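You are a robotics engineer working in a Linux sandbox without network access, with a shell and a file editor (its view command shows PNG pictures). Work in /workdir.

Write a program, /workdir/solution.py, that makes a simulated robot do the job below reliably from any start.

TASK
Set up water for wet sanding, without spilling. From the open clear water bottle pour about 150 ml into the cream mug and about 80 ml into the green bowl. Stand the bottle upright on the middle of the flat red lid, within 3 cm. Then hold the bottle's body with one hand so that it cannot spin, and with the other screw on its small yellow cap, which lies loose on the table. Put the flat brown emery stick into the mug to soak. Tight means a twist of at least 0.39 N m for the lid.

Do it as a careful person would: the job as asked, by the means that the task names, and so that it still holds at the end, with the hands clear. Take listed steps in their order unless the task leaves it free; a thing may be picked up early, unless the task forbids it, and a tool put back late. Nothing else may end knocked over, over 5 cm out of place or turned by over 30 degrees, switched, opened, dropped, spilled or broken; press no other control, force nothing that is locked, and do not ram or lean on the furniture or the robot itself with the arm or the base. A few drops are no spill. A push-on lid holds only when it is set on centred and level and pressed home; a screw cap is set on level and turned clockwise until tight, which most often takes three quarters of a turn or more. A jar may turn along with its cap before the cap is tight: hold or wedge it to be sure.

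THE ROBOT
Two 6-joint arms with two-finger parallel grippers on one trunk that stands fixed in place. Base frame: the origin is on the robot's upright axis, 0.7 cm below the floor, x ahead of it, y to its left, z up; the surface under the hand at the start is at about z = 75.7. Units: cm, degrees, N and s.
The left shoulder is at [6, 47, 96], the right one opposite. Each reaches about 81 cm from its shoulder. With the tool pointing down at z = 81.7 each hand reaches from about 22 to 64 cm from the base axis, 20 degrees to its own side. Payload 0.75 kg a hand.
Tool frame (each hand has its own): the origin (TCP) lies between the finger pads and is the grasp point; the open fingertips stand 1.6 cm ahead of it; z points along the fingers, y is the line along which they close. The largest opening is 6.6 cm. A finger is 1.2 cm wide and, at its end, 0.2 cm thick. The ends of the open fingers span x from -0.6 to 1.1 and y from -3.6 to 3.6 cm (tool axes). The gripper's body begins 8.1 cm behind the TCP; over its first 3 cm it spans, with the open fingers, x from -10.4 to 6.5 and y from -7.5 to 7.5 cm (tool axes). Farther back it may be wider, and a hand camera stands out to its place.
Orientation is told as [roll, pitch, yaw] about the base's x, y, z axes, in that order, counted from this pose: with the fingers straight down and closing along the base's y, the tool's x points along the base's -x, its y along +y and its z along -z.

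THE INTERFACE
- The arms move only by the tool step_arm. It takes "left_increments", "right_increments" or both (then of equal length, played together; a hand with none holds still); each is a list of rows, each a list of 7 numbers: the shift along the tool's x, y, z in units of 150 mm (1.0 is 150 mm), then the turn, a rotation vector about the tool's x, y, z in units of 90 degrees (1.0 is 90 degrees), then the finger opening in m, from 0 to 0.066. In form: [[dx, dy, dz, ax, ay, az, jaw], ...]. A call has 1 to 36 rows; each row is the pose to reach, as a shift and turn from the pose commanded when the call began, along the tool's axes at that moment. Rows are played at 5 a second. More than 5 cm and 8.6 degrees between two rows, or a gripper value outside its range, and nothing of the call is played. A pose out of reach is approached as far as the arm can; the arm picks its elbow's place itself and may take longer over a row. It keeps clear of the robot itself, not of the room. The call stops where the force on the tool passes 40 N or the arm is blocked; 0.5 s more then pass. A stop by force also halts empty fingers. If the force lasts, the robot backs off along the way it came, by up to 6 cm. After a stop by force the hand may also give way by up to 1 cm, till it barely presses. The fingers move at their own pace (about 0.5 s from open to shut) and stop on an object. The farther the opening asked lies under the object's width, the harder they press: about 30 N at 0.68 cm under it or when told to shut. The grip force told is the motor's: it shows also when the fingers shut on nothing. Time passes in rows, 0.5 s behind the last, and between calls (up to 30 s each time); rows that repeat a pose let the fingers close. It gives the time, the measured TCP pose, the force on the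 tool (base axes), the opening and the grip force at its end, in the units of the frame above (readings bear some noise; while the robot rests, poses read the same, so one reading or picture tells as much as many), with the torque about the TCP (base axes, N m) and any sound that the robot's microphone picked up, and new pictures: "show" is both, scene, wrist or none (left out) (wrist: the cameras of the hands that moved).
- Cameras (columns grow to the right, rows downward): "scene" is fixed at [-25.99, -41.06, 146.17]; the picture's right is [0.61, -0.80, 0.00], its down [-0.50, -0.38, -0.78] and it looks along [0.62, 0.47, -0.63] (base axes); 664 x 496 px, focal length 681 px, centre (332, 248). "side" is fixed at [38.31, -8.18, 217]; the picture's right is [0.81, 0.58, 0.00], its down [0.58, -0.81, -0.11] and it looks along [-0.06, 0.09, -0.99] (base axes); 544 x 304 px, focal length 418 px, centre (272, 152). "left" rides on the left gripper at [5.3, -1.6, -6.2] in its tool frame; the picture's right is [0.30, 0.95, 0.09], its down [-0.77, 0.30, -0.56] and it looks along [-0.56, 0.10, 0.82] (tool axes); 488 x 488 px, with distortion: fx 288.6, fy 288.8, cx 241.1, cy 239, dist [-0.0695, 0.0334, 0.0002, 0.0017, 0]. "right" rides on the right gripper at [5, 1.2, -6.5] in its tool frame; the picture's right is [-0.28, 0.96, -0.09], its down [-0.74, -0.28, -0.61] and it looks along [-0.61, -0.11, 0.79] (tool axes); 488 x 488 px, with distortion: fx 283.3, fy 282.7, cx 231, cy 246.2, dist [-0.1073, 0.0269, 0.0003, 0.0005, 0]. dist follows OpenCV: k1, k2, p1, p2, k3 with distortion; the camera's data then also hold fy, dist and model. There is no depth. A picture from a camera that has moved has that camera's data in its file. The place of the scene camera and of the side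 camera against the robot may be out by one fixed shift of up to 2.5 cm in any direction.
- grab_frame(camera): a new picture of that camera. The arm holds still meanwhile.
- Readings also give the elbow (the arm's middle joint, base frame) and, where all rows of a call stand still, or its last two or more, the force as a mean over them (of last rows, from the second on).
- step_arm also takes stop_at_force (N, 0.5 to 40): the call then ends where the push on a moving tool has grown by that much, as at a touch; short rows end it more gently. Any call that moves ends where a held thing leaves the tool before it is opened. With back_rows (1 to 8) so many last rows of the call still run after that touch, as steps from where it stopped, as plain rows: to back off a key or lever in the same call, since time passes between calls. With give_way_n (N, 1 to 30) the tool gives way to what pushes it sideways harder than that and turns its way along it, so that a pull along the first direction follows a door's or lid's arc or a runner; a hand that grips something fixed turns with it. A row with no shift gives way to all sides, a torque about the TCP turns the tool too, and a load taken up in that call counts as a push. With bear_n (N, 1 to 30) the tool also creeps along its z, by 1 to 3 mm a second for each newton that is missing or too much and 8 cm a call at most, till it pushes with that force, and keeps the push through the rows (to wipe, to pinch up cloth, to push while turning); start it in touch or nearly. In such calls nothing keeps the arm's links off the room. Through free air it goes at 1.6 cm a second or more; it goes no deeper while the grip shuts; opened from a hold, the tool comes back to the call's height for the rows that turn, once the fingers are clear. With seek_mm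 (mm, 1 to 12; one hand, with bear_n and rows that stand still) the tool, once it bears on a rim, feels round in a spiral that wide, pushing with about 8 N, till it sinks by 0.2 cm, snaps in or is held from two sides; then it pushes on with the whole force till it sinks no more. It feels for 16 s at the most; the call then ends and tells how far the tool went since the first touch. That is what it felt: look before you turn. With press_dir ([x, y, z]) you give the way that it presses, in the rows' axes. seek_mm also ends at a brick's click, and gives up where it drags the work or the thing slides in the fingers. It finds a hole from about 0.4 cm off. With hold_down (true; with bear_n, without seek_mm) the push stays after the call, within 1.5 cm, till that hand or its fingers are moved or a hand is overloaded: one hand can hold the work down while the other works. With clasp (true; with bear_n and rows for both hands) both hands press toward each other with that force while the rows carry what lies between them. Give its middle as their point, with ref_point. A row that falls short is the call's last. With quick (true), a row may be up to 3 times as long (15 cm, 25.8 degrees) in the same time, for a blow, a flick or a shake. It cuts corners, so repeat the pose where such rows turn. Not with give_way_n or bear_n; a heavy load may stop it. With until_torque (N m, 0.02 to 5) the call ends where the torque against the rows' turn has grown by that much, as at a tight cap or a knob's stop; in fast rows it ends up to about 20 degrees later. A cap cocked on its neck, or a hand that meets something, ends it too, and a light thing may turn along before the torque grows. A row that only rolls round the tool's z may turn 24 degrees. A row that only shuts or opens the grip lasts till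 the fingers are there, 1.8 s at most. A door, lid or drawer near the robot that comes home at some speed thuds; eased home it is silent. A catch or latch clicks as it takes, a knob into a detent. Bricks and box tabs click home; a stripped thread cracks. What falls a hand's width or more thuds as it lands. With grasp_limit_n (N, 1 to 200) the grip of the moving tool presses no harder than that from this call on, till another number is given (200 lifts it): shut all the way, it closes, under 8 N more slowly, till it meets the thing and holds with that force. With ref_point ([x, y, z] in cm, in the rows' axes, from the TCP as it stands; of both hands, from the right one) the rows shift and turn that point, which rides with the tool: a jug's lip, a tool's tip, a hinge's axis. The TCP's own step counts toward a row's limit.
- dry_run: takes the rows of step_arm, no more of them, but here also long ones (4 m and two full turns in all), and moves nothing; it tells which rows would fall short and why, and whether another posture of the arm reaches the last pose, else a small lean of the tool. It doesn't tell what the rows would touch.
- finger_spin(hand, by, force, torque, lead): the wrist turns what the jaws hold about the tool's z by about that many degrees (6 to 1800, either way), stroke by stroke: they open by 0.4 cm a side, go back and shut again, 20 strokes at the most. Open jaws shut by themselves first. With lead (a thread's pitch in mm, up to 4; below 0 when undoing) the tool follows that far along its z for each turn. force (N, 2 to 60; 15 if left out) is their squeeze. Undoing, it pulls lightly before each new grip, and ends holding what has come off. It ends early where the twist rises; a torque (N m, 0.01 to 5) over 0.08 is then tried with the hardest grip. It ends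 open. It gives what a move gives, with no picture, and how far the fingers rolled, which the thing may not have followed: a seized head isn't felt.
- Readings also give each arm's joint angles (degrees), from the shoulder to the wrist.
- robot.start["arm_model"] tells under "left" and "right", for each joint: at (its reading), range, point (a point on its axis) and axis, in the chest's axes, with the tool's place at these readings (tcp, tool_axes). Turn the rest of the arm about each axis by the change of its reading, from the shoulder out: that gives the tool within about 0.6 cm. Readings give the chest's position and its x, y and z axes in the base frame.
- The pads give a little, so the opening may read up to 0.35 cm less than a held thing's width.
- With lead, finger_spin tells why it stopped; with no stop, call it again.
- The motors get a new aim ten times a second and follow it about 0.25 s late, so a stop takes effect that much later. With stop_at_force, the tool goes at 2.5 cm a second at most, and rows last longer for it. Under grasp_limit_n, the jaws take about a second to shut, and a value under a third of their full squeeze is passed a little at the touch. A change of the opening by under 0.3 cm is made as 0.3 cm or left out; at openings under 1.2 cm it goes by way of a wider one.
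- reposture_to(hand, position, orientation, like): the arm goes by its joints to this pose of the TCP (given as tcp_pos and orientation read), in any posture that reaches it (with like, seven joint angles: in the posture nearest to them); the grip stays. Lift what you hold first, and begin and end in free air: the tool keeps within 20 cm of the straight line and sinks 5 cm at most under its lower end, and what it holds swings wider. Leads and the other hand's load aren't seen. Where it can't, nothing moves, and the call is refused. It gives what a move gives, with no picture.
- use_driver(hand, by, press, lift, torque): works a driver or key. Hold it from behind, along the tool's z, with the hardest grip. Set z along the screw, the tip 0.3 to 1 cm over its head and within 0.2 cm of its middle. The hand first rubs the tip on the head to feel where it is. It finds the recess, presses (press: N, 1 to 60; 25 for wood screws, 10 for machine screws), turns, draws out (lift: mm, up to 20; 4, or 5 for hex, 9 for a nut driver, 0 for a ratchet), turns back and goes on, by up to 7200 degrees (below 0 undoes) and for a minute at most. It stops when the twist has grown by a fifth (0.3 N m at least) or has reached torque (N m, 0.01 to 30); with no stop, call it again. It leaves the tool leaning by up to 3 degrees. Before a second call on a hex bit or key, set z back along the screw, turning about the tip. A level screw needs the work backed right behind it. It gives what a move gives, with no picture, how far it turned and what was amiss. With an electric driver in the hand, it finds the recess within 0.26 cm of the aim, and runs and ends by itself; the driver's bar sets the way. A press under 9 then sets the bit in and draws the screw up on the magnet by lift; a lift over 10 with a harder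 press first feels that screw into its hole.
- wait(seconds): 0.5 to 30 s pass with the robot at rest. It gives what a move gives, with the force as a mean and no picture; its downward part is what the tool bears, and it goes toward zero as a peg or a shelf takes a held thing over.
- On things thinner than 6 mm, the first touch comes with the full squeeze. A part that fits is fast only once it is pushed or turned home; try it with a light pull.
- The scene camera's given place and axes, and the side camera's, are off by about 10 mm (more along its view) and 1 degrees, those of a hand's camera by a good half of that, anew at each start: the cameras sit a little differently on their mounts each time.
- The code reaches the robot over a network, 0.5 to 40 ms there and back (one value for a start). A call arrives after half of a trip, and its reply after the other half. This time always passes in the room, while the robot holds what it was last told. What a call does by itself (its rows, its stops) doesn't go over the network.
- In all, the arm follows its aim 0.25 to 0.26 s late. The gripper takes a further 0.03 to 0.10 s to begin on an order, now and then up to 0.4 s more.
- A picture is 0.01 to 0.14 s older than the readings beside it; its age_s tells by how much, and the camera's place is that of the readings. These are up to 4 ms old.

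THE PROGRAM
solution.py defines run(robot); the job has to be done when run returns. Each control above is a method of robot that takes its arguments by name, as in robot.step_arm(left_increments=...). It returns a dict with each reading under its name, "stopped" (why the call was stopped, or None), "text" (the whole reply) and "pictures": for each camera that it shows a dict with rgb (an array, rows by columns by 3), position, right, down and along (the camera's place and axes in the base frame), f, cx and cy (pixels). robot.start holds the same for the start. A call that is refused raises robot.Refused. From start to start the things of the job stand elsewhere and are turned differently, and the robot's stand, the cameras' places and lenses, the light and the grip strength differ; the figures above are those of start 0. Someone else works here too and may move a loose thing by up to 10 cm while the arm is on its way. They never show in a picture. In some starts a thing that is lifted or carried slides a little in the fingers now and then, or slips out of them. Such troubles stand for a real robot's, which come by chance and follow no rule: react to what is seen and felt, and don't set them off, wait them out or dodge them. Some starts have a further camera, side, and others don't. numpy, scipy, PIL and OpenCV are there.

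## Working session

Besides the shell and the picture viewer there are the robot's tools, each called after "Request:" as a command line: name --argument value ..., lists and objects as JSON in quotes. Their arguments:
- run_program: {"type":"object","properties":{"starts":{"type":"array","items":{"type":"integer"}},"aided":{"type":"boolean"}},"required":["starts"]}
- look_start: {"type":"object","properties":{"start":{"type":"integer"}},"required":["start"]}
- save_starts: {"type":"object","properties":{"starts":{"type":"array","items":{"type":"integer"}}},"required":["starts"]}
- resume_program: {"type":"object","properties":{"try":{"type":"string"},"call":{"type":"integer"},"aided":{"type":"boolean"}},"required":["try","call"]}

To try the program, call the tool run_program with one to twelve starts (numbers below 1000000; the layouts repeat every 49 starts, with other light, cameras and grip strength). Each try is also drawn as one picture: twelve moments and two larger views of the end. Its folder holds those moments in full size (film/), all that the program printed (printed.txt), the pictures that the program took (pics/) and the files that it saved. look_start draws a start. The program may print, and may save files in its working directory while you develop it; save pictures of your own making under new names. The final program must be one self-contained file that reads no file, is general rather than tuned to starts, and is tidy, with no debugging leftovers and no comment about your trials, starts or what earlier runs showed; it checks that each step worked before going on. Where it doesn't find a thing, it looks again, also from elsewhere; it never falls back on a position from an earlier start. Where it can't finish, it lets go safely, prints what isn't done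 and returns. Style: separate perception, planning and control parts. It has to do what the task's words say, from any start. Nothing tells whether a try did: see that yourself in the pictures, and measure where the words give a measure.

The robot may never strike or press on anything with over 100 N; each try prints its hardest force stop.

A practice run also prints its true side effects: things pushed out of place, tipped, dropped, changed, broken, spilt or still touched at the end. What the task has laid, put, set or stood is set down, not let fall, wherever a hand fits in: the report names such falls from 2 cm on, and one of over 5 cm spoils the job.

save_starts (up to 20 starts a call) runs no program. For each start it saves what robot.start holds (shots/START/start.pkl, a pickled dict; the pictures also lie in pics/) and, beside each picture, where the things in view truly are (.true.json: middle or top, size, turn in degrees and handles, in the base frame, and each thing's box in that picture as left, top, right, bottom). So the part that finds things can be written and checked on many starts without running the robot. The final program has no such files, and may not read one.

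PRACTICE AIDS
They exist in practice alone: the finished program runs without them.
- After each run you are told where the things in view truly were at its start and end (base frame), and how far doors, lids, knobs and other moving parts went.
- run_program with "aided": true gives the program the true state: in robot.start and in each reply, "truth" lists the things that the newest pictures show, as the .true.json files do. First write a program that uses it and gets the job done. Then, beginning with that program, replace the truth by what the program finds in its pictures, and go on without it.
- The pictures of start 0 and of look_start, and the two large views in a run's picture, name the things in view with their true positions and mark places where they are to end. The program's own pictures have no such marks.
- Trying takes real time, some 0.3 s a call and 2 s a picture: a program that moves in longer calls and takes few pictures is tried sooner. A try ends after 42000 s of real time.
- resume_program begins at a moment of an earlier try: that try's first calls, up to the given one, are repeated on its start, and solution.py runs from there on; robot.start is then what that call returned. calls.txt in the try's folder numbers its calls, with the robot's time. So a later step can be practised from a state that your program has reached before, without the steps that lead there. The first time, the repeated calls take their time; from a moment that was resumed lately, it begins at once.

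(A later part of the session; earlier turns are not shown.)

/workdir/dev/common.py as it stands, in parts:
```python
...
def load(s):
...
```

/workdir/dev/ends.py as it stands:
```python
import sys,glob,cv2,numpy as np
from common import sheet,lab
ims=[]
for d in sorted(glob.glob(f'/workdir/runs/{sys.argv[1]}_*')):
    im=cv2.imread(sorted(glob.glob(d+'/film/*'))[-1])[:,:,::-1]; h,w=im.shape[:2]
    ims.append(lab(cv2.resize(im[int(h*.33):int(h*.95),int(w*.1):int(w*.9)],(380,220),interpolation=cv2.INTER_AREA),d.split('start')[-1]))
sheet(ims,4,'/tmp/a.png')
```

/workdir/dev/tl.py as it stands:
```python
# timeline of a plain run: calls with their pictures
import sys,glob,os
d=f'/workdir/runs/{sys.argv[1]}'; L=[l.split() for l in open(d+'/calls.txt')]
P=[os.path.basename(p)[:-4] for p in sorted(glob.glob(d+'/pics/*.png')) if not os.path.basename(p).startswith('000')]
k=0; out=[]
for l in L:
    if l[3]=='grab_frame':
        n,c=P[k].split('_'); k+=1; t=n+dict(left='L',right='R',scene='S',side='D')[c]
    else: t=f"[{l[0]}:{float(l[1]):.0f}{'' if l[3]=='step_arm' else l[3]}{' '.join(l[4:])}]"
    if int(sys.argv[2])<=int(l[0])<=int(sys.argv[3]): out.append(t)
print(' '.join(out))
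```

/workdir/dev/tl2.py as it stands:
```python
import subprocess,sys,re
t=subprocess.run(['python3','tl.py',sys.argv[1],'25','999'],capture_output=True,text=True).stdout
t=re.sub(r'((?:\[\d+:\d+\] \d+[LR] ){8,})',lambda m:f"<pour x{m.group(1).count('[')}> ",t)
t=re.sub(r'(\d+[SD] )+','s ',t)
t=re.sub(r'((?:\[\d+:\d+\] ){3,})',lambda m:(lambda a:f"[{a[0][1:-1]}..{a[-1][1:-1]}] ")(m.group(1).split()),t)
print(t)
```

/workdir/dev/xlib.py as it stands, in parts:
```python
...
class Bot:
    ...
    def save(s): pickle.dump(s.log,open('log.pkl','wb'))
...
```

Request:
run_program --starts '[446,458]'

```text
start 446: the program ran to its end; ended at 535 s after 376 calls; force stops 0; side effects: none; picture: runs/038_start446/film.png
truly, at the start (base frame, cm): water bottle middle [49.6, -5.5, 86.1], turned 141.0 degrees; mug middle [46.9, 24.0, 80.2], turned 145.0 degrees; bowl middle [56.5, -20.4, 77.7], turned -97.0 degrees; lid middle [38.2, -10.7, 77.3], turned 97.0 degrees; emery stick middle [30.5, -21.4, 75.9], turned 95.0 degrees; lid middle [38.3, 0.3, 76.1], turned 102.0 degrees
truly, at the end (base frame, cm): water bottle middle [37.7, -10.1, 88.4], turned 141.0 degrees; mug middle [46.9, 24.0, 80.2], turned 145.0 degrees; bowl middle [56.5, -20.4, 77.7], turned -97.0 degrees; lid middle [38.2, -10.7, 77.3], turned 96.0 degrees; emery stick middle [47.3, 21.7, 83.0], turned 51.0 degrees; lid middle [37.7, -10.1, 98.7], turned -131.0 degrees
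truly, parts that move: cord lock button slides from 0 (shut) to 4 (open) mm: -0 at the start, -0 to -0 on the way, -0 at the end
Done: about 152 ml in the mug and 84 ml in the bowl.

start 458: the program ran to its end; ended at 664 s after 463 calls; force stops 0; side effects: none; picture: runs/038_start458/film.png
truly, at the start (base frame, cm): water bottle middle [47.9, 8.9, 85.7], turned -11.0 degrees; mug middle [43.0, 30.5, 79.8], turned 22.0 degrees; bowl middle [51.2, -8.1, 77.3], turned 102.0 degrees; lid middle [31.8, 0.1, 76.9], turned 93.0 degrees; emery stick middle [30.1, -17.2, 75.6], turned -154.0 degrees; lid middle [32.3, 12.1, 75.7], turned 114.0 degrees; springless cord lock middle [55.1, 29.4, 75.6], turned 62.0 degrees; cord lock button middle [55.6, 30.4, 75.6], slid to -0.0 (shut 0.0, open 0.4); cord lock button middle [56.8, 25.8, 75.6], slid to -0.0 (shut 0.0, open 0.4); blocked cord lock middle [57.5, 24.9, 75.6], turned -140.0 degrees; cord lock button middle [58.0, 22.9, 75.6], slid to -0.0 (shut 0.0, open 0.4); cord lock middle [59.0, 22.3, 75.6], turned -125.0 degrees; blocked cord lock middle [58.2, 19.4, 75.6], turned 148.0 degrees; cord lock button middle [60.9, 26.5, 75.6], slid to -0.0 (shut 0.0, open 0.4); cord lock middle [57.6, 16.0, 75.6], turned 38.0 degrees; cord lock middle [61.4, 27.5, 75.6], turned -25.0 degrees
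truly, at the end (base frame, cm): water bottle middle [31.7, -1.3, 88.0], turned -116.0 degrees; mug middle [43.0, 30.5, 79.8], turned 22.0 degrees; bowl middle [51.2, -8.1, 77.3], turned 102.0 degrees; lid middle [32.0, 0.2, 76.9], turned 93.0 degrees; emery stick middle [41.4, 31.4, 82.7], turned -94.0 degrees; lid middle [31.7, -1.3, 98.4], turned -136.0 degrees
truly, parts that move: cord lock button slides from 0 (shut) to 4 (open) mm: -0 at the start, -0 to -0 on the way, -0 at the end
Done: about 150 ml in the mug and 79 ml in the bowl.
```

```bash
cd /workdir/dev; python3 tl2.py 038_start458; python3 tl2.py 036_start458; python3 tl2.py 038_start446; python3 ends.py 038
```

```text
s [27:94] 039L s [31:96] 043L [33:98..37:113] 051L s [41:120] 056R s [45:123] [46:124] 061R 062R 063R 064R 065R [52:126] <pour x48> [149:175] [150:177wait] 172R 173R 174R [154:186..164:221] 189R s [168:224] 193R [170:226..174:240] 200R s [178:247] 204L s [182:253..192:277] 220R s [196:280] 224R [198:281..202:296] 231R s [206:301] 235L s [210:304] [211:305] 240L 241L 242L 243L 244L [217:309] <pour x30> [278:340] [279:343wait] 310L 311L 312L [283:348] [284:354] 316R s [288:358] 320L s [292:362..301:380] 334R s [305:386..307:394] 340L s [311:397] 344L [313:398..317:410] 350L s [321:416] [322:419] 355L 356R [325:420] [326:424] 359L 360R [329:425..331:429] 364L 365R [334:434..336:440] 370L s [340:442] 374L [342:444..346:458] 380R s [350:460] 384R [352:462..391:531] 427L s [395:536..397:541] 433R s [401:544] 437R [403:545..418:586] 455L s [422:589] 459L [424:590..430:604] 467L s [434:606] [435:608] 472L s [439:611] 476L [441:613..445:625] 482L s [449:633] 486R s [453:640..459:654] 496L [461:660] 498L [463:664]

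s [27:94] 039L s [31:97] 043L [33:98..37:114] 051L s [41:121] 056R s [45:124] [46:125] 061R 062R 063R 064R 065R [52:127] <pour x47> [147:175] [148:178wait] 170R 171R 172R [152:187..161:221] 187R s [165:224] 191R [167:225..171:240] 198R s [175:247] 202L s [179:253] [180:254] 207R s [184:259] 211L s [188:262] [189:263] 216L 217L 218L 219L 220L [195:267] <pour x25> [246:294] [247:296wait] 276L 277L 278L [251:301] [252:306] 282R s [256:310] 286L s [260:315..266:328] 297R s [270:334..272:342] 303L s [276:345] 307L [278:346..282:359] 313L s [286:365] [287:368] 318L 319R [290:370] [291:372] 322L 323R [294:374..296:377] 327L 328R [299:383..301:389] 333L s [305:391] 337L [307:393..314:411] 347R s [318:413] [319:416] 352R s [323:419] 356R s [327:421] 360R [329:423..375:506] 411L s [379:507] [380:511] 416R s [384:515] [385:516] 421L s [389:519] 425L [391:521..397:534] 433R s [401:536] 437R [403:538..464:644] 503L s [468:648..470:654] 509R s [474:657] 513R [476:658..480:669] 519R s [484:674] 523L s [488:678..494:692] 533R s [498:694] [499:700] 538R s [503:703] 542R [505:705..521:752] 561L s [525:755] 565L [527:757..534:774] 574L s [538:781] 578R s [542:788..548:804] 588L [550:810] [551:815] 591L [553:819]

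[25:73] s [28:86] 040L s [32:89] 044L [34:90..39:109] 054L s [43:116] 059R s [47:118] [48:119] 064R 065R 066R 067R 068R [54:122] <pour x42> [139:164] [140:166wait] 162R 163R 164R [144:174..153:210] 179R s [157:212] 183R [159:214..163:230] 190R s [167:237] 194L s [171:240] [172:241] 199L 200L 201L 202L 203L [178:244] <pour x22> [223:268] [224:271wait] 253L 254L 255L [228:275] [229:281] 259R s [233:285] 263L s [237:290..243:304] 274R s [247:309..249:318] 280L s [253:321] 284L [255:322..259:337] 291L s [263:344] [264:346] 296L 297R [267:348] [268:351] 300L 301R [271:353..273:356] 306L 307R [276:361..278:366] 311L s [282:368] 315L [284:370..289:383] 322R s [293:385] 326R [295:386..329:445] 364L s [333:450..335:458] 370R s [339:461] 374R [341:463] [342:468] 377R s [346:472] 381R s [350:474] 385R [352:476..358:497] 394R s [362:505] 398L s [366:509..372:523] 408R [374:530] 410R [376:535]
```

View /tmp/a.png

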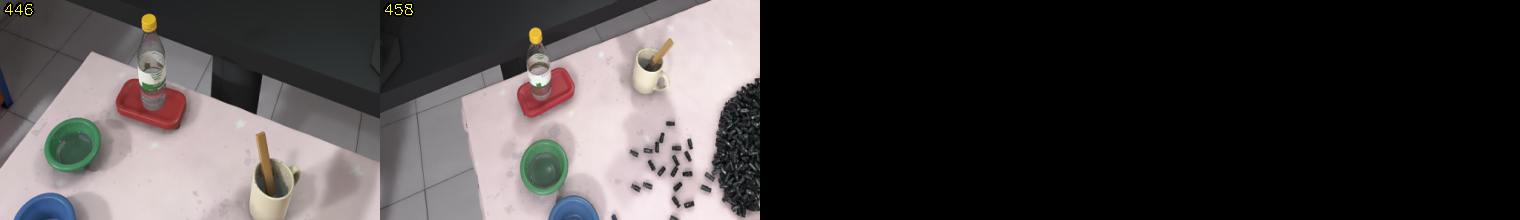

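```bash
cd /workdir; python3 - <<'E'
import pickle,numpy as np
np.set_printoptions(suppress=True,precision=2,linewidth=200)
for r in ('037_start458','037_start446','037_start442'):
  L=pickle.load(open(f'runs/{r}/log.pkl','rb'))
  print(r)
  for i,(n,k,o) in enumerate(L):
    if 'until_torque' in k:
        T={('cap' if t['name']=='lid' and t['size'][0]<6 else t['name']):t for t in o.get('truth') or []}
        s='left' if 'left_increments' in k else 'right'; h='right' if s=='left' else 'left'
        b,c=T.get('water bottle',{}),T.get('cap',{})
        print(i,k['until_torque'],round(k[s+'_increments'][-1][5]*90),(o['stopped'] or '')[:60],'| b',b.get('yaw'),b.get('tilt'),'c',c.get('yaw'),c.get('tilt'),np.subtract(c.get('centre',0),b.get('centre',0)),o[s+'_torque'],o[h+'_torque'],o[s+'_finger_force'],o[h+'_finger_force'],o[h+'_opening'])
E
```

```text
037_start458
357 0.15 60  | b -101.0 0 c 84.0 0 [ 0.   0.  10.6] [-0.08, 0.16, 0.13] [0.12, -0.09, 0.23] 12.8 18.5 5.38
361 0.15 60  | b -101.0 0 c 25.0 0 [ 0.   0.  10.5] [-0.02, -0.21, 0.08] [0.19, -0.15, 0.16] 12.8 18.4 5.38
365 0.15 60  | b -101.0 0 c -35.0 0 [-0.1  0.1 10.5] [0.0, -0.01, 0.09] [0.03, -0.13, 0.1] 12.5 18.2 5.36
369 0.15 60  | b -101.0 0 c -95.0 0 [-0.1  0.1 10.4] [0.22, -0.06, 0.07] [0.16, -0.18, 0.15] 12.9 17.9 5.36
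373 0.15 60 stopped in row 4 (right hand): the torque grew by the amount | b -99.0 0 c -107.0 0 [ 0.   0.  10.4] [0.21, -0.17, -0.41] [-0.09, -0.02, 0.17] 12.8 16.9 5.33
377 0.48 18 stopped in row 6 (right hand): the torque grew by the amount | b -101.0 0 c -115.0 0 [ 0.   0.  10.4] [-0.26, 0.1, 0.05] [-0.06, -0.04, -0.21] 33.5 18.2 5.28
037_start446
294 0.15 60  | b 139.0 0 c 73.0 0 [ 0.1  0.1 10.6] [0.0, -0.23, 0.07] [0.52, 0.18, -0.06] 12.4 18.6 5.44
299 0.15 60  | b 139.0 1 c 13.0 1 [ 0.2  0.1 10.5] [-0.08, -0.3, 0.09] [0.49, 0.33, -0.03] 12.7 19.0 5.44
304 0.15 60  | b 139.0 0 c -46.0 0 [ 0.   0.  10.4] [0.04, -0.16, 0.09] [-0.11, 0.01, -0.03] 12.9 18.1 5.44
310 0.15 60  | b 139.0 1 c -106.0 1 [ 0.1  0.1 10.4] [-0.35, 0.14, 0.03] [-0.02, 0.25, 0.02] 13.0 18.9 5.44
315 0.15 60 stopped in row 3 (right hand): the torque grew by the amount | b 139.0 0 c -118.0 0 [ 0.1  0.1 10.4] [-0.15, 0.28, -0.36] [-0.03, -0.13, 0.27] 12.4 18.2 5.44
319 0.48 18 stopped in row 7 (right hand): the torque grew by the amount | b 138.0 0 c -128.0 0 [ 0.   0.  10.4] [0.33, -0.44, 0.01] [0.01, -0.05, -0.12] 33.3 18.0 5.44
037_start442
297 0.15 60  | b -39.0 0 c 64.0 0 [ 0.   0.  10.5] [0.52, -0.2, 0.05] [0.28, -0.21, 0.23] 12.5 18.1 5.56
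302 0.15 60  | b -39.0 0 c 4.0 0 [ 0.1  0.1 10.5] [0.05, -0.13, 0.05] [0.33, -0.06, 0.15] 12.2 18.1 5.56
306 0.15 60  | b -39.0 0 c -56.0 0 [ 0.1  0.  10.4] [0.07, -0.12, 0.11] [0.3, -0.06, 0.2] 12.4 17.8 5.56
310 0.15 60  | b -39.0 0 c -115.0 0 [ 0.1  0.  10.4] [-0.51, 0.12, 0.04] [0.16, 0.01, 0.18] 12.5 17.5 5.56
314 0.15 60 stopped in row 4 (right hand): the torque grew by the amount | b -38.0 0 c -130.0 0 [ 0.  -0.1 10.3] [0.33, -0.33, -0.31] [-0.05, 0.06, 0.24] 13.3 17.3 5.54
318 0.48 18 stopped in row 7 (right hand): the torque grew by the amount | b -42.0 0 c -139.0 0 [ 0.  -0.1 10.3] [-0.02, 0.08, -0.06] [-0.03, 0.04, -0.2] 33.2 18.5 5.5
```

```bash
cd /workdir; python3 - <<'E'
from PIL import Image,ImageDraw
import glob
d='/workdir/runs/036_start458/pics/'
fs=['327_left','328_right','337_left','347_right','352_right','356_right','360_right','411_left','416_right','425_left','437_right','503_left']
im=Image.new('RGB',(380*4,380*3))
for i,f in enumerate(fs):
    a=Image.open(d+f+'.png').resize((380,380)); ImageDraw.Draw(a).text((4,4),f,fill='red'); im.paste(a,(380*(i%4),380*(i//4)))
im.save('/tmp/a.png')
E
python3 dev/tl.py 036_start458 327 376; python3 dev/tl.py 036_start458 401 465; python3 dev/tl.py 038_start458 350 392
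```

```text
[327:421] 360R [329:423] [330:425] [331:426] [332:428] [333:430] [334:433] [335:435] [336:436] [337:438] [338:442] [339:443] [340:444] [341:446] [342:449] [343:450] [344:452] [345:454] [346:457] [347:458] [348:459] [349:461] [350:462] [351:464] [352:464] [353:466] [354:469] [355:470] [356:471] [357:472] [358:474] [359:475] [360:479] [361:480] [362:481] [363:482] [364:486] [365:487] [366:488] [367:489] [368:490] [369:492] [370:494] [371:498] [372:499] [373:502] [374:504] [375:506] 411L
[401:536] 437R [403:538] [404:540] [405:542] [406:543] [407:544] [408:545] [409:546] [410:548] [411:549] [412:552] [413:553] [414:554] [415:556] [416:558] [417:560] [418:561] [419:563] [420:565] [421:566] [422:568] [423:570] [424:572] [425:573] [426:574] [427:576] [428:577] [429:578] [430:580] [431:583] [432:584] [433:585] [434:587] [435:589] [436:590] [437:592] [438:594] [439:596] [440:597] [441:598] [442:600] [443:604] [444:605] [445:606] [446:608] [447:612] [448:613] [449:614] [450:616] [451:619] [452:620] [453:622] [454:623] [455:626] [456:627] [457:628] [458:630] [459:632] [460:633] [461:637] [462:638] [463:642] [464:644] 503L
[350:460] 384R [352:462] [353:464] [354:466] [355:468] [356:469] [357:470] [358:472] [359:473] [360:475] [361:478] [362:480] [363:481] [364:482] [365:484] [366:487] [367:489] [368:490] [369:492] [370:495] [371:496] [372:498] [373:499] [374:501] [375:502] [376:503] [377:504] [378:505] [379:507] [380:508] [381:509] [382:513] [383:514] [384:515] [385:516] [386:518] [387:520] [388:524] [389:525] [390:529] [391:531] 427L
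```

View /tmp/a.png

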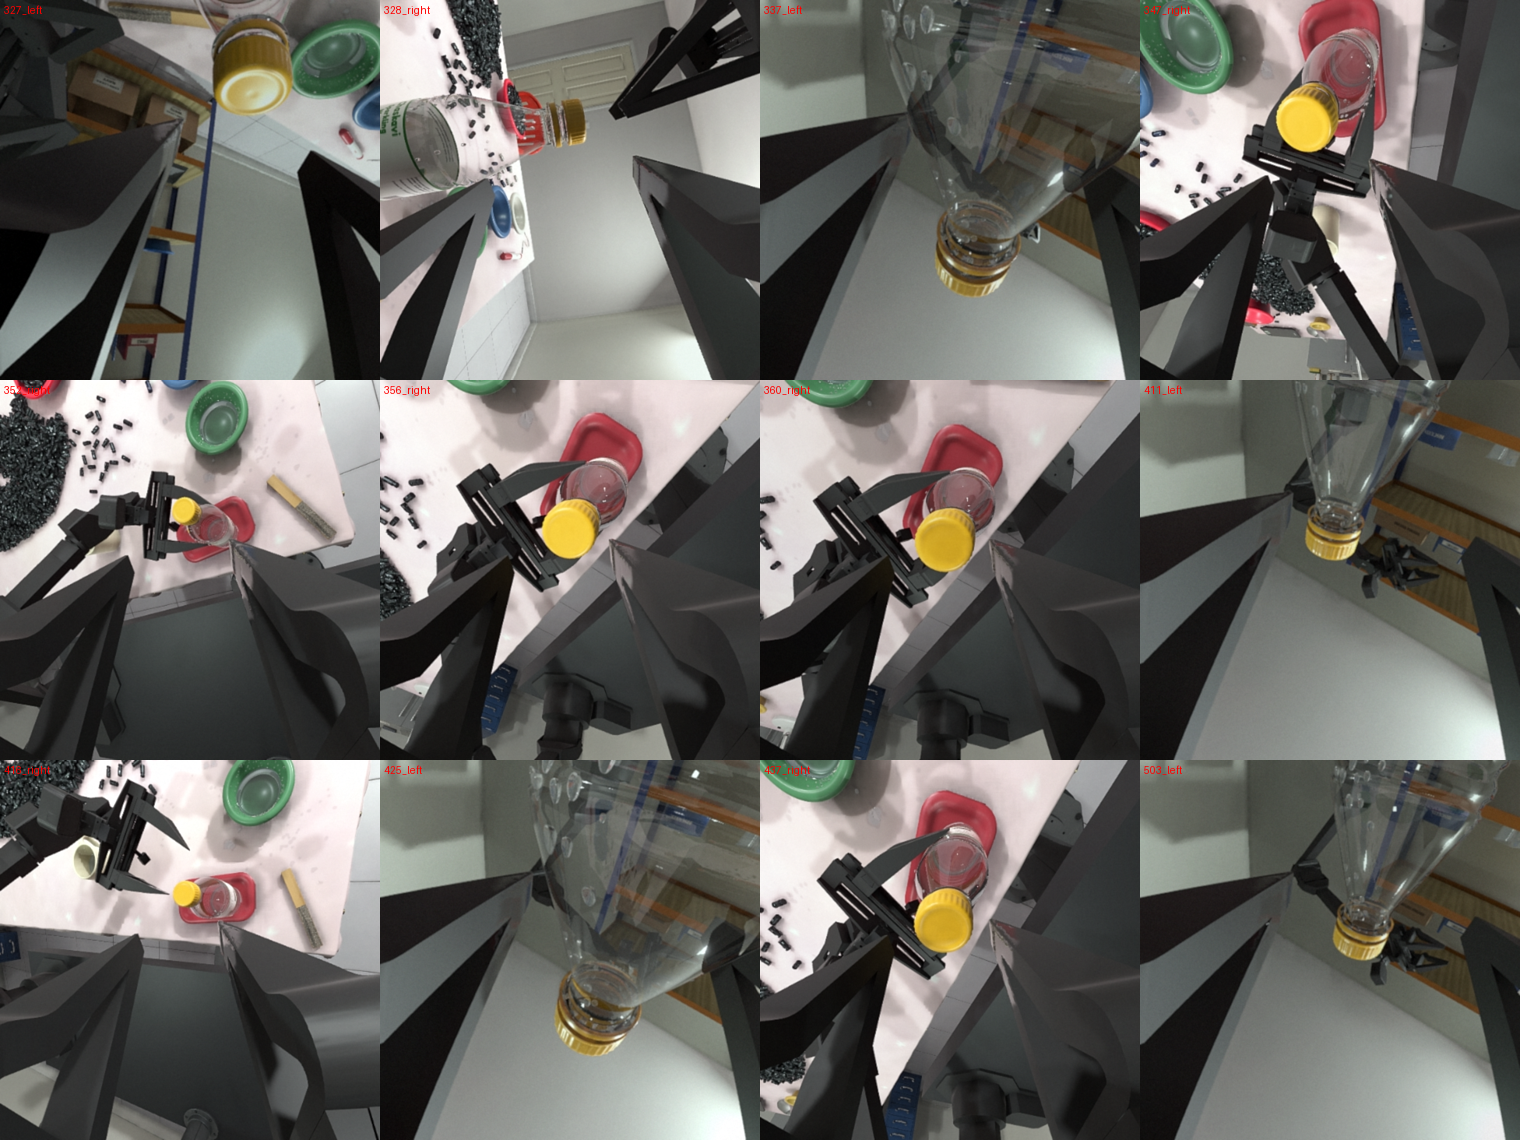

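Request:
run_program --starts '[496,498,501,504,506,511,513,517,521,526,531,536]'

```text
start 496: the program ran to its end; ended at 565 s after 408 calls; force stops 0; side effects: none; picture: runs/039_start496/film.png
truly, at the start (base frame, cm): water bottle middle [44.8, 0.8, 86.2], turned -146.0 degrees; mug middle [33.3, 19.8, 80.3], turned -156.0 degrees; bowl middle [49.2, -15.4, 77.8], turned 179.0 degrees; lid middle [28.8, -9.2, 77.4], turned 89.0 degrees; emery stick middle [27.1, -26.9, 76.1], turned 154.0 degrees; lid middle [30.7, 2.4, 76.2], turned 40.0 degrees; springless cord lock middle [51.9, 20.6, 76.1], turned 64.0 degrees; cord lock button middle [53.8, 6.6, 76.1], slid to -0.0 (shut 0.0, open 0.4); cord lock button middle [53.7, 17.0, 76.1], slid to -0.0 (shut 0.0, open 0.4); cord lock middle [54.7, 7.3, 76.1], turned 40.0 degrees; blocked cord lock middle [54.4, 16.1, 76.1], turned -139.0 degrees; blocked cord lock middle [55.3, 10.7, 76.1], turned 149.0 degrees; cord lock button middle [55.0, 14.2, 76.1], slid to -0.0 (shut 0.0, open 0.4); cord lock button middle [55.8, 11.6, 76.1], slid to -0.0 (shut 0.0, open 0.4); cord lock middle [55.9, 13.6, 76.1], turned -124.0 degrees; cord lock button middle [58.0, 9.8, 76.1], slid to -0.0 (shut 0.0, open 0.4)
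truly, at the end (base frame, cm): water bottle middle [28.6, -8.7, 88.5], turned -117.0 degrees; mug middle [33.3, 19.8, 80.3], turned -156.0 degrees; bowl middle [49.2, -15.4, 77.8], turned 179.0 degrees; lid middle [28.9, -9.3, 77.4], turned 89.0 degrees; emery stick middle [33.9, 19.2, 83.2], turned 54.0 degrees
truly, parts that move: cord lock button slides from 0 (shut) to 4 (open) mm: -0 at the start, -0 to -0 on the way, -0 at the end
Done: about 161 ml in the mug and 80 ml in the bowl.

start 498: the program ran to its end; ended at 592 s after 410 calls; force stops 0; side effects: none; picture: runs/039_start498/film.png
truly, at the start (base frame, cm): water bottle middle [44.0, 11.5, 85.7], turned 74.0 degrees; mug middle [32.1, 23.1, 79.8], turned -50.0 degrees; bowl middle [51.3, -17.7, 77.3], turned -88.0 degrees; lid middle [30.5, -4.2, 76.9], turned 85.0 degrees; emery stick middle [33.6, -20.9, 75.5], turned 80.0 degrees; lid middle [32.8, 6.6, 75.7], turned 59.0 degrees; springless cord lock middle [53.6, 25.2, 75.6], turned 63.0 degrees; cord lock button middle [55.3, 21.6, 75.6], slid to -0.0 (shut 0.0, open 0.4); cord lock button middle [54.1, 26.2, 75.6], slid to -0.0 (shut 0.0, open 0.4); cord lock middle [56.2, 11.9, 75.6], turned 39.0 degrees; blocked cord lock middle [56.1, 20.7, 75.6], turned -139.0 degrees; blocked cord lock middle [56.8, 15.2, 75.6], turned 148.0 degrees; cord lock button middle [56.6, 18.8, 75.6], slid to -0.0 (shut 0.0, open 0.4); cord lock button middle [57.4, 16.2, 75.6], slid to -0.0 (shut 0.0, open 0.4); cord lock middle [57.6, 18.1, 75.6], turned -124.0 degrees; cord lock button middle [59.6, 14.4, 75.6], slid to -0.0 (shut 0.0, open 0.4)
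truly, at the end (base frame, cm): water bottle middle [30.3, -4.3, 88.0], turned 109.0 degrees; mug middle [32.1, 23.1, 79.8], turned -50.0 degrees; bowl middle [51.3, -17.7, 77.3], turned -88.0 degrees; lid middle [30.6, -4.2, 76.9], turned 85.0 degrees; emery stick middle [30.3, 23.0, 82.6], turned 67.0 degrees; lid middle [30.3, -4.3, 98.4], turned 169.0 degrees
truly, parts that move: cord lock button slides from 0 (shut) to 4 (open) mm: -0 at the start, -0 to -0 on the way, -0 at the end
Done: about 153 ml in the mug and 82 ml in the bowl.

start 501: the program ran to its end; ended at 562 s after 406 calls; force stops 0; side effects: none; picture: runs/039_start501/film.png
truly, at the start (base frame, cm): water bottle middle [43.4, 8.3, 85.6], turned 96.0 degrees; mug middle [30.7, 21.0, 79.7], turned -100.0 degrees; bowl middle [48.6, -7.1, 77.2], turned -100.0 degrees; lid middle [31.1, -0.6, 76.8], turned 95.0 degrees; emery stick middle [37.1, -19.2, 75.5], turned 15.0 degrees; lid middle [30.7, 11.0, 75.6], turned 56.0 degrees; cord lock button middle [54.2, 16.8, 75.5], slid to -0.0 (shut 0.0, open 0.4); cord lock middle [55.1, 17.6, 75.5], turned 44.0 degrees; springless cord lock middle [51.3, 30.6, 75.5], turned 68.0 degrees; blocked cord lock middle [55.4, 21.0, 75.5], turned 153.0 degrees; blocked cord lock middle [54.2, 26.4, 75.5], turned -134.0 degrees; cord lock middle [55.9, 23.9, 75.5], turned -119.0 degrees
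truly, at the end (base frame, cm): water bottle middle [31.1, -2.1, 87.9], turned 124.0 degrees; mug middle [30.7, 21.0, 79.7], turned -100.0 degrees; bowl middle [48.6, -7.1, 77.2], turned -100.0 degrees; lid middle [31.1, -0.6, 76.8], turned 95.0 degrees; emery stick middle [29.8, 21.6, 82.6], turned 45.0 degrees; lid middle [31.1, -2.1, 98.3], turned 150.0 degrees
truly, parts that move: cord lock button slides from 0 (shut) to 4 (open) mm: -0 at the start, -0 to -0 on the way, -0 at the end
Done: about 149 ml in the mug and 95 ml in the bowl.

start 504: the program ran to its end; ended at 507 s after 365 calls; force stops 0; side effects: none; picture: runs/039_start504/film.png
truly, at the start (base frame, cm): water bottle middle [37.3, 8.5, 86.0], turned 86.0 degrees; mug middle [32.0, 24.4, 80.1], turned 86.0 degrees; bowl middle [46.7, -3.3, 77.6], turned 97.0 degrees; lid middle [27.7, 1.1, 77.2], turned 97.0 degrees; emery stick middle [28.6, -16.0, 75.9], turned 52.0 degrees; lid middle [28.0, 13.1, 76.0], turned 146.0 degrees; cord lock button middle [48.8, 30.3, 75.9], slid to -0.0 (shut 0.0, open 0.4); springless cord lock middle [46.6, 33.6, 75.9], turned 71.0 degrees; cord lock button middle [50.3, 20.0, 75.9], slid to -0.0 (shut 0.0, open 0.4); blocked cord lock middle [49.7, 29.6, 75.9], turned -131.0 degrees; cord lock button middle [50.5, 27.7, 75.9], slid to -0.0 (shut 0.0, open 0.4); blocked cord lock middle [51.2, 24.3, 75.9], turned 156.0 degrees; cord lock middle [51.1, 20.8, 75.9], turned 47.0 degrees; cord lock button middle [46.9, 34.7, 75.9], slid to -0.0 (shut 0.0, open 0.4); cord lock button middle [51.7, 25.3, 75.9], slid to -0.0 (shut 0.0, open 0.4); cord lock middle [51.5, 27.2, 75.9], turned -116.0 degrees
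truly, at the end (base frame, cm): water bottle middle [27.4, 1.3, 88.3], turned -74.0 degrees; mug middle [32.0, 24.4, 80.1], turned 86.0 degrees; bowl middle [46.7, -3.3, 77.6], turned 97.0 degrees; lid middle [27.7, 1.1, 77.2], turned 97.0 degrees; emery stick middle [30.7, 21.5, 82.9], turned 46.0 degrees; lid middle [27.4, 1.3, 98.7], turned -131.0 degrees
truly, parts that move: cord lock button slides from 0 (shut) to 4 (open) mm: -0 at the start, -0 to -0 on the way, -0 at the end
Done: about 152 ml in the mug and 85 ml in the bowl.

start 506: the program ran to its end; ended at 591 s after 383 calls; force stops 0; side effects: none; picture: runs/039_start506/film.png
truly, at the start (base frame, cm): water bottle middle [48.7, 6.6, 86.3], turned 28.0 degrees; mug middle [47.7, 18.6, 80.4], turned -103.0 degrees; bowl middle [49.5, -7.0, 77.9], turned 68.0 degrees; lid middle [33.0, 1.4, 77.5], turned 86.0 degrees; emery stick middle [31.0, -12.4, 76.1], turned -20.0 degrees; lid middle [34.6, 12.6, 76.3], turned 72.0 degrees
truly, at the end (base frame, cm): water bottle middle [32.8, 2.6, 88.6], turned 44.0 degrees; mug middle [47.7, 18.6, 80.4], turned -103.0 degrees; bowl middle [49.5, -7.0, 77.9], turned 68.0 degrees; lid middle [32.9, 1.5, 77.5], turned 86.0 degrees; emery stick middle [48.1, 18.7, 83.2], turned 84.0 degrees; lid middle [32.8, 2.6, 98.9], turned 152.0 degrees
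truly, parts that move: cord lock button slides from 0 (shut) to 4 (open) mm: -0 at the start, -0 to -0 on the way, -0 at the end
Done: about 146 ml in the mug and 85 ml in the bowl.

start 511: the program ran to its end; ended at 603 s after 413 calls; force stops 0; side effects: none; picture: runs/039_start511/film.png
truly, at the start (base frame, cm): water bottle middle [42.7, -0.7, 86.1], turned -4.0 degrees; mug middle [44.6, 32.8, 80.2], turned 136.0 degrees; bowl middle [49.0, -11.1, 77.7], turned -93.0 degrees; lid middle [31.6, -1.1, 77.3], turned 89.0 degrees; emery stick middle [31.6, -20.7, 76.0], turned 61.0 degrees; lid middle [33.1, 10.6, 76.1], turned 82.0 degrees; cord lock button middle [56.6, 14.6, 76.0], slid to -0.0 (shut 0.0, open 0.4); springless cord lock middle [54.8, 28.6, 76.0], turned 63.0 degrees; cord lock middle [57.5, 15.3, 76.0], turned 39.0 degrees; cord lock button middle [55.3, 29.6, 76.0], slid to -0.0 (shut 0.0, open 0.4); blocked cord lock middle [58.1, 18.7, 76.0], turned 148.0 degrees; blocked cord lock middle [57.3, 24.2, 76.0], turned -139.0 degrees; cord lock middle [58.8, 21.6, 76.0], turned -124.0 degrees; cord lock button middle [60.9, 17.9, 76.0], slid to -0.0 (shut 0.0, open 0.4); cord lock button middle [60.6, 25.8, 76.0], slid to -0.0 (shut 0.0, open 0.4)
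truly, at the end (base frame, cm): water bottle middle [31.4, -2.6, 88.4], turned -1.0 degrees; mug middle [44.6, 32.8, 80.2], turned 136.0 degrees; bowl middle [49.0, -11.1, 77.7], turned -93.0 degrees; lid middle [31.5, -1.0, 77.3], turned 89.0 degrees; emery stick middle [46.0, 33.2, 83.1], turned -96.0 degrees; lid middle [31.4, -2.6, 98.8], turned 169.0 degrees
truly, parts that move: cord lock button slides from 0 (shut) to 4 (open) mm: -0 at the start, -0 to -0 on the way, -0 at the end
Done: about 147 ml in the mug and 85 ml in the bowl.

start 513: the program ran to its end; ended at 889 s after 1185 calls; force stops 0; side effects: spilled 41 ml or g; something was spilt; picture: runs/039_start513/film.png
truly, at the start (base frame, cm): water bottle middle [43.8, -3.4, 86.0], turned -44.0 degrees; mug middle [37.3, 8.5, 80.1], turned 54.0 degrees; bowl middle [47.3, -21.6, 77.6], turned 155.0 degrees; lid middle [27.3, -6.5, 77.2], turned 91.0 degrees; emery stick middle [35.7, -22.5, 75.9], turned -98.0 degrees; lid middle [28.7, 4.9, 76.0], turned 99.0 degrees; cord lock button middle [53.3, 6.9, 75.9], slid to -0.0 (shut 0.0, open 0.4); cord lock middle [54.3, 7.5, 75.9], turned 34.0 degrees; springless cord lock middle [52.8, 21.0, 75.9], turned 58.0 degrees; blocked cord lock middle [55.2, 10.9, 75.9], turned 143.0 degrees; cord lock button middle [54.2, 17.3, 75.9], slid to -0.0 (shut 0.0, open 0.4); cord lock button middle [55.3, 14.4, 75.9], slid to -0.0 (shut 0.0, open 0.4); blocked cord lock middle [54.9, 16.4, 75.9], turned -144.0 degrees; cord lock button middle [55.9, 11.8, 75.9], slid to -0.0 (shut 0.0, open 0.4); cord lock button middle [53.4, 22.0, 75.9], slid to -0.0 (shut 0.0, open 0.4); cord lock middle [56.2, 13.7, 75.9], turned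 -129.0 degrees
truly, at the end (base frame, cm): water bottle middle [46.9, -6.0, 86.0], turned -64.0 degrees; mug middle [37.3, 8.5, 80.1], turned 54.0 degrees; bowl middle [47.3, -21.6, 77.6], turned 155.0 degrees; lid middle [27.3, -6.5, 77.2], turned 91.0 degrees; emery stick middle [35.7, -22.5, 75.9], turned -98.0 degrees
truly, parts that move: cord lock button slides from 0 (shut) to 4 (open) mm: -0 at the start, -0 to -0 on the way, -0 at the end
Not done: pour into the mug, pour into the bowl, stand the bottle on the lid, set the cap on, screw the cap tight, leave the bottle on the lid's middle, put the stick into the mug (the mug got only about 6 ml).

start 517: the program ran to its end; ended at 557 s after 410 calls; force stops 0; side effects: none; picture: runs/039_start517/film.png
truly, at the start (base frame, cm): water bottle middle [47.4, 6.5, 85.1], turned 72.0 degrees; mug middle [36.7, 16.7, 79.2], turned 147.0 degrees; bowl middle [56.7, -0.3, 76.7], turned 116.0 degrees; lid middle [38.2, -7.8, 76.3], turned 131.0 degrees; emery stick middle [49.4, -20.1, 75.0], turned 9.0 degrees; lid middle [31.1, 2.2, 75.1], turned 162.0 degrees; springless cord lock middle [35.7, 29.8, 75.0], turned 105.0 degrees; cord lock button middle [35.4, 30.9, 75.0], slid to -0.0 (shut 0.0, open 0.4); cord lock button middle [39.5, 28.3, 75.0], slid to -0.0 (shut 0.0, open 0.4); blocked cord lock middle [40.6, 28.2, 75.0], turned -97.0 degrees; cord lock button middle [42.3, 27.1, 75.0], slid to -0.0 (shut 0.0, open 0.4); blocked cord lock middle [44.8, 24.7, 75.0], turned -170.0 degrees; cord lock middle [43.4, 27.3, 75.0], turned -82.0 degrees; cord lock middle [46.6, 21.7, 75.0], turned 81.0 degrees; cord lock button middle [42.0, 31.7, 75.0], slid to -0.0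 (shut 0.0, open 0.4); cord lock middle [41.6, 32.7, 75.0], turned 18.0 degrees
truly, at the end (base frame, cm): water bottle middle [38.8, -7.9, 87.4], turned 9.0 degrees; mug middle [36.7, 16.7, 79.2], turned 147.0 degrees; bowl middle [56.7, -0.3, 76.7], turned 116.0 degrees; lid middle [38.2, -7.8, 76.3], turned 131.0 degrees; emery stick middle [37.3, 14.4, 82.0], turned 56.0 degrees; lid middle [38.8, -7.9, 97.8], turned -96.0 degrees
truly, parts that move: cord lock button slides from 0 (shut) to 4 (open) mm: -0 at the start, -0 to -0 on the way, -0 at the end
Done: about 150 ml in the mug and 87 ml in the bowl.

start 521: the program ran to its end; ended at 547 s after 384 calls; force stops 0; side effects: none; picture: runs/039_start521/film.png
truly, at the start (base frame, cm): water bottle middle [47.0, -2.5, 85.6], turned -132.0 degrees; mug middle [31.6, 20.1, 79.7], turned 167.0 degrees; bowl middle [47.9, -15.0, 77.2], turned 65.0 degrees; lid middle [32.0, -4.9, 76.8], turned 75.0 degrees; emery stick middle [30.5, -21.9, 75.5], turned -33.0 degrees; lid middle [33.5, 6.3, 75.6], turned 118.0 degrees; cord lock button middle [58.1, 8.4, 75.5], slid to -0.0 (shut 0.0, open 0.4); cord lock middle [59.1, 9.0, 75.5], turned 34.0 degrees
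truly, at the end (base frame, cm): water bottle middle [31.6, -5.2, 87.9], turned -110.0 degrees; mug middle [31.6, 20.1, 79.7], turned 167.0 degrees; bowl middle [47.9, -15.0, 77.2], turned 65.0 degrees; lid middle [32.2, -5.0, 76.8], turned 76.0 degrees; emery stick middle [34.2, 21.0, 82.6], turned -119.0 degrees; lid middle [31.6, -5.2, 98.3], turned -92.0 degrees
truly, parts that move: cord lock button slides from 0 (shut) to 4 (open) mm: -0 at the start, -0 to -0 on the way, -0 at the end
Done: about 157 ml in the mug and 77 ml in the bowl.

start 526: the program ran to its end; ended at 565 s after 397 calls; force stops 0; side effects: none; picture: runs/039_start526/film.png
truly, at the start (base frame, cm): water bottle middle [40.1, 6.5, 85.6], turned 13.0 degrees; mug middle [39.8, 17.2, 79.7], turned 119.0 degrees; bowl middle [47.2, -10.6, 77.2], turned 79.0 degrees; lid middle [29.5, -2.5, 76.8], turned 90.0 degrees; emery stick middle [30.8, -19.0, 75.5], turned 152.0 degrees; lid middle [29.9, 9.0, 75.6], turned 77.0 degrees; cord lock button middle [54.2, 13.8, 75.5], slid to -0.0 (shut 0.0, open 0.4); cord lock middle [55.0, 14.6, 75.5], turned 41.0 degrees; springless cord lock middle [51.9, 27.8, 75.5], turned 65.0 degrees; cord lock button middle [53.8, 24.2, 75.5], slid to -0.0 (shut 0.0, open 0.4); blocked cord lock middle [55.5, 18.0, 75.5], turned 150.0 degrees; cord lock button middle [55.2, 21.5, 75.5], slid to -0.0 (shut 0.0, open 0.4); blocked cord lock middle [54.6, 23.4, 75.5], turned -137.0 degrees; cord lock middle [56.2, 20.9, 75.5], turned -122.0 degrees; cord lock button middle [58.3, 17.2, 75.5], slid to -0.0 (shut 0.0, open 0.4); cord lock middle [59.5, 17.2, 75.5], turned -88.0 degrees
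truly, at the end (base frame, cm): water bottle middle [29.3, -3.0, 87.9], turned 30.0 degrees; mug middle [39.8, 17.2, 79.7], turned 119.0 degrees; bowl middle [47.2, -10.6, 77.2], turned 79.0 degrees; lid middle [29.5, -2.6, 76.8], turned 90.0 degrees; emery stick middle [40.7, 14.0, 82.6], turned 91.0 degrees; lid middle [29.3, -3.0, 98.3], turned 173.0 degrees
truly, parts that move: cord lock button slides from 0 (shut) to 4 (open) mm: -0 at the start, -0 to -0 on the way, -0 at the end
Done: about 146 ml in the mug and 84 ml in the bowl.

start 531: the program ran to its end; ended at 520 s after 379 calls; force stops 0; side effects: none; picture: runs/039_start531/film.png
truly, at the start (base frame, cm): water bottle middle [42.8, 9.2, 86.0], turned 59.0 degrees; mug middle [39.3, 31.4, 80.1], turned -25.0 degrees; bowl middle [45.8, -10.0, 77.6], turned -122.0 degrees; lid middle [28.2, -2.7, 77.1], turned 89.0 degrees; emery stick middle [29.4, -19.7, 75.8], turned -125.0 degrees; lid middle [30.0, 10.3, 76.0], turned 107.0 degrees; springless cord lock middle [52.2, 27.2, 75.8], turned 62.0 degrees; cord lock middle [54.7, 13.8, 75.8], turned 38.0 degrees; blocked cord lock middle [54.7, 22.7, 75.8], turned -140.0 degrees; blocked cord lock middle [55.4, 17.2, 75.8], turned 147.0 degrees; cord lock button middle [55.2, 20.7, 75.8], slid to -0.0 (shut 0.0, open 0.4); cord lock middle [56.1, 20.1, 75.8], turned -125.0 degrees; cord lock button middle [58.1, 16.3, 75.8], slid to -0.0 (shut 0.0, open 0.4)
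truly, at the end (base frame, cm): water bottle middle [27.9, -2.9, 88.2], turned -35.0 degrees; mug middle [39.2, 31.4, 80.1], turned -25.0 degrees; bowl middle [45.8, -10.0, 77.6], turned -122.0 degrees; lid middle [28.2, -3.0, 77.1], turned 89.0 degrees; emery stick middle [37.2, 33.7, 83.0], turned -69.0 degrees; lid middle [27.9, -2.9, 98.6], turned -164.0 degrees
truly, parts that move: cord lock button slides from 0 (shut) to 4 (open) mm: -0 at the start, -0 to -0 on the way, -0 at the end
Done: about 152 ml in the mug and 84 ml in the bowl.

start 536: the program ran to its end; ended at 614 s after 443 calls; force stops 0; side effects: none; picture: runs/039_start536/film.png
truly, at the start (base frame, cm): water bottle middle [40.5, 2.3, 85.2], turned -46.0 degrees; mug middle [35.6, 26.4, 79.3], turned -135.0 degrees; bowl middle [43.4, -20.7, 76.8], turned -139.0 degrees; lid middle [28.4, -3.0, 76.4], turned 87.0 degrees; emery stick middle [25.4, -19.2, 75.0], turned 37.0 degrees; lid middle [31.4, 8.1, 75.2], turned 90.0 degrees; springless cord lock middle [52.8, 25.7, 75.1], turned 61.0 degrees; cord lock button middle [54.4, 22.0, 75.1], slid to -0.0 (shut 0.0, open 0.4); blocked cord lock middle [55.1, 21.1, 75.1], turned -141.0 degrees; cord lock button middle [55.6, 19.2, 75.1], slid to -0.0 (shut 0.0, open 0.4); blocked cord lock middle [55.7, 15.6, 75.1], turned 146.0 degrees; cord lock button middle [54.1, 11.6, 75.1], slid to -0.0 (shut 0.0, open 0.4); cord lock middle [56.5, 18.5, 75.1], turned -126.0 degrees; cord lock middle [55.0, 12.3, 75.1], turned 37.0 degrees; cord lock button middle [58.5, 22.7, 75.1], slid to -0.0 (shut 0.0, open 0.4); cord lock middle [59.1, 23.7, 75.1], turned -26.0 degrees
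truly, at the end (base frame, cm): water bottle middle [28.3, -2.6, 87.4], turned -22.0 degrees; mug middle [35.6, 26.4, 79.3], turned -135.0 degrees; bowl middle [43.4, -20.7, 76.8], turned -139.0 degrees; lid middle [28.4, -3.0, 76.3], turned 87.0 degrees; emery stick middle [35.6, 26.5, 82.2], turned 51.0 degrees; lid middle [28.3, -2.6, 97.8], turned -170.0 degrees
truly, parts that move: cord lock button slides from 0 (shut) to 4 (open) mm: -0 at the start, -0 to -0 on the way, -0 at the end
Done: about 147 ml in the mug and 76 ml in the bowl.
```

```bash
cd /workdir/dev; cat ../src/25_water.py; python3 tl2.py 039_start513 | cut -c1-1200; cat v2.py
```

```text
# ---------------------------------------------------------------- perception: water in a vessel

def volume_below(vessel, level):
    heights, radii = INSIDES[vessel].T
    slices = np.linspace(heights[0], max(level, heights[0]), 50)
    return np.pi * np.mean(np.interp(slices, heights, radii) ** 2) * (slices[-1] - slices[0])


class Gauge:
    """Reads a vessel's content from a camera at rest: the water's grey climbs the far wall.

    `earlier` are pictures from when the vessel held `content`; they also tell how grainy the camera is.
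    """

    def __init__(self, vessel, foot, earlier, content):
        first = earlier[0]
        self.vessel, self.content, self.cloth = vessel, content, first.cloth
        self.frame = pose(foot + SHAPES[vessel].lift * EZ)
        (floor, _), (top, mouth) = INSIDES[vessel][[0, -1]]
        eye, self.heights = first.frame[:3, 3] - foot, np.arange(floor - 0.4, top - 0.3, 0.03)
        wall = np.array([arc(np.interp(h, *INSIDES[vessel].T), h, 60, 40) for h in self.heights])
        wall = wall @ turn(EZ, -heading(eye))
        in_mouth = wall + (eye - wall) * (top - wall[..., 2:]) / (eye[2] - wall[..., 2:])
        self.pixels = first.project(foot + wall)
        self.seen = (norm(in_mouth[..., :2], axis=-1) < mouth - 0.2) & first.shows(self.pixels)
        self.before = np.mean([self.colours(picture) for picture in earlier], axis=0)
        grain = np.abs([self.edges(picture) for picture in earlier]).max()
        self.faintest = np.clip(3 * grain, np.interp(first.scale(foot), (4, 6.3), (0.03, 0.055)), 0.055)

    def colours(self, picture):
        smooth = cv2.GaussianBlur(picture.rgb.astype(np.float32), (0, 0), 0.8)
        return np.log(sample(smooth, self.pixels) / self.cloth + 0.04) @ WALL_COLOURS[self.vessel]

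    def shows_vessel(self, picture):
        sighting = Sighting(picture, SHAPES[self.vessel], self.frame, picture.pixels_for(1.2, self.frame))
        return sighting.cover > 0.25 and sighting.distance(self.frame[:3, 3]) < 1.0

    def edges(self, picture):
        """How strongly each height of the wall looks like the water's edge."""
        seen = self.seen & picture.shows(self.pixels)
        blur = 1.5 / np.median(norm(np.diff(self.pixels, axis=0), axis=-1))
        rises = ndimage.gaussian_filter1d(self.colours(picture) - self.before, blur, axis=0, order=1) * 3.5 * blur
        return np.ma.median(np.ma.masked_array(rises, ~seen), axis=1).filled(0) * ramp(seen.sum(axis=1), 6, 14)

    def read(self, picture):
        edges = self.edges(picture)
        level = self.heights[edges.argmax()] if edges.max() > self.faintest else 0
        return max(self.content, volume_below(self.vessel, level))


def trend(readings):
    """The content and its growth from picture to picture, with the waves evened out."""
    recent = [content for content in readings[-5:] if content > 0]
    if len(recent) < 2:
        return readings[-1], 0.0
    flow = np.clip(np.polyfit(range(len(recent)), recent, 1)[0], 0, 12)
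    return np.mean(recent) + flow * (len(recent) - 1) / 2, flow
s [27:82] [28:88] 041R s [32:91] 045R [34:92..46:127] 063R s [50:130] 067R [52:131..56:144] 075R s [60:148] 079L s [64:151] [65:153] 084L 085L 086L 087L 088L [71:156] <pour x15> [102:172] s [104:173] s [106:174] 1021L [108:175] s [110:176] s <pour x44> [200:223] [201:226wait] 1104L 1106L 1108L [205:230] <pour x21> [248:254] [249:256wait] 1148L 1150L 1153L [253:260] <pour x21> [296:284] [297:286wait] 1193L 1195L 1197L [301:290] <pour x21> [344:314] [345:317wait] 134L 136L 138L [349:324] [350:325] 140L 142L 144L [354:330] 146L 148L 151L [358:332] [359:334] 153L 155L 157L 159L 161L [365:338] <pour x21> [408:361] [409:364wait] 207L 209L 211L [413:368] <pour x21> [456:392] [457:394wait] 258L 260L 262L [461:398] <pour x21> [504:422] [505:424wait] 308L 310L 312L [509:428] <pour x21> [552:452] [553:455wait] 358L 360L 362L [557:462] 364L 366L 368L [561:466] 370L 372L 374L [565:469] [566:470] 377L 378L 379L 383R s [572:474] [573:475] s [575:476] 387L [577:477] s [579:478] s <pour x17> [615:498] [616:500wait] 424L 426L 428L [620:504] <pour x21> [663:528] [664:531wait] 473L 475L 477L [668:535] <pour x21> [711:558] [712:561wait] 523L 525L 527L [716:565] <pour x21> [759:589] [760:591wait] 572L 5

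# independent look at the final level: fit the mug in a close picture, draw volume rings on the far wall
from v1 import *
import sol as S
def picture(run,name,jaw=6.6,cloth=None):
    d=pic(run,name); f=glob.glob(f'/workdir/runs/{run}/pics/{name}*.png')[0]; src=f.split('_')[-1][:-4]
    return S.Picture(src,d,{src+'_joint angles':[0]*7,src+'_opening':jaw},cloth)
def fit(p,v,mid):
    sh=S.SHAPES[v]; best=None
    for dx in (0,-1.5,1.5):
      for dy in (0,-1.5,1.5):
        g=S.pose(np.array(mid)+[dx,dy,0]); s=S.Sighting(p,sh,g,p.pixels_for(2.5,g))
        if best is None or s.cover>best.cover: best=s
    return best
def level_of(v,ml):
    H=np.arange(0.3,9.4,.02); return np.interp(ml,[S.volume_below(v,h) for h in H],H)
def view(run,name,v,mid,size=420,mls=(100,150,200)):
    p=picture(run,name); s=fit(p,v,mid); F=s.frame@S.pose(-S.SHAPES[v].lift*S.EZ)
    c=S.carry(F,np.array([0,0,{'mug':8,'bowl':3}[v]])); u=p.project(c); r=p.scale(c)*{'mug':6,'bowl':7.5}[v]
    M=np.array([[size/2/r,0,size/2-u[0]*size/2/r],[0,size/2/r,size/2-u[1]*size/2/r]])
    im=cv2.warpAffine(p.rgb,M,(size,size),flags=cv2.INTER_CUBIC); eye=S.carry(np.linalg.inv(F),p.frame[:3,3])
    for ml,col in zip(mls,((0,0,255),(255,0,0),(255,0,255))):
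        h=level_of(v,ml); P=S.arc(np.interp(h,*S.INSIDES[v].T),h,70,12)@S.turn(S.EZ,-S.heading(eye))
        for q in p.project(S.carry(F,P)): cv2.circle(im,tuple(np.round(M@[*q,1]).astype(int)),1,col,-1)
    top=S.INSIDES[v][-1]
    for q in p.project(S.carry(F,S.circle(top[1],top[0],24))): cv2.circle(im,tuple(np.round(M@[*q,1]).astype(int)),1,(0,255,255),-1)
    return lab(im,f'{run[-3:]} {name} c{s.cover:.2f}')
if __name__=='__main__':
    run=sys.argv[1]; sheet([view(run,n,sys.argv[2],eval(sys.argv[3])) for n in sys.argv[4:]],3,'/tmp/a.png')
```

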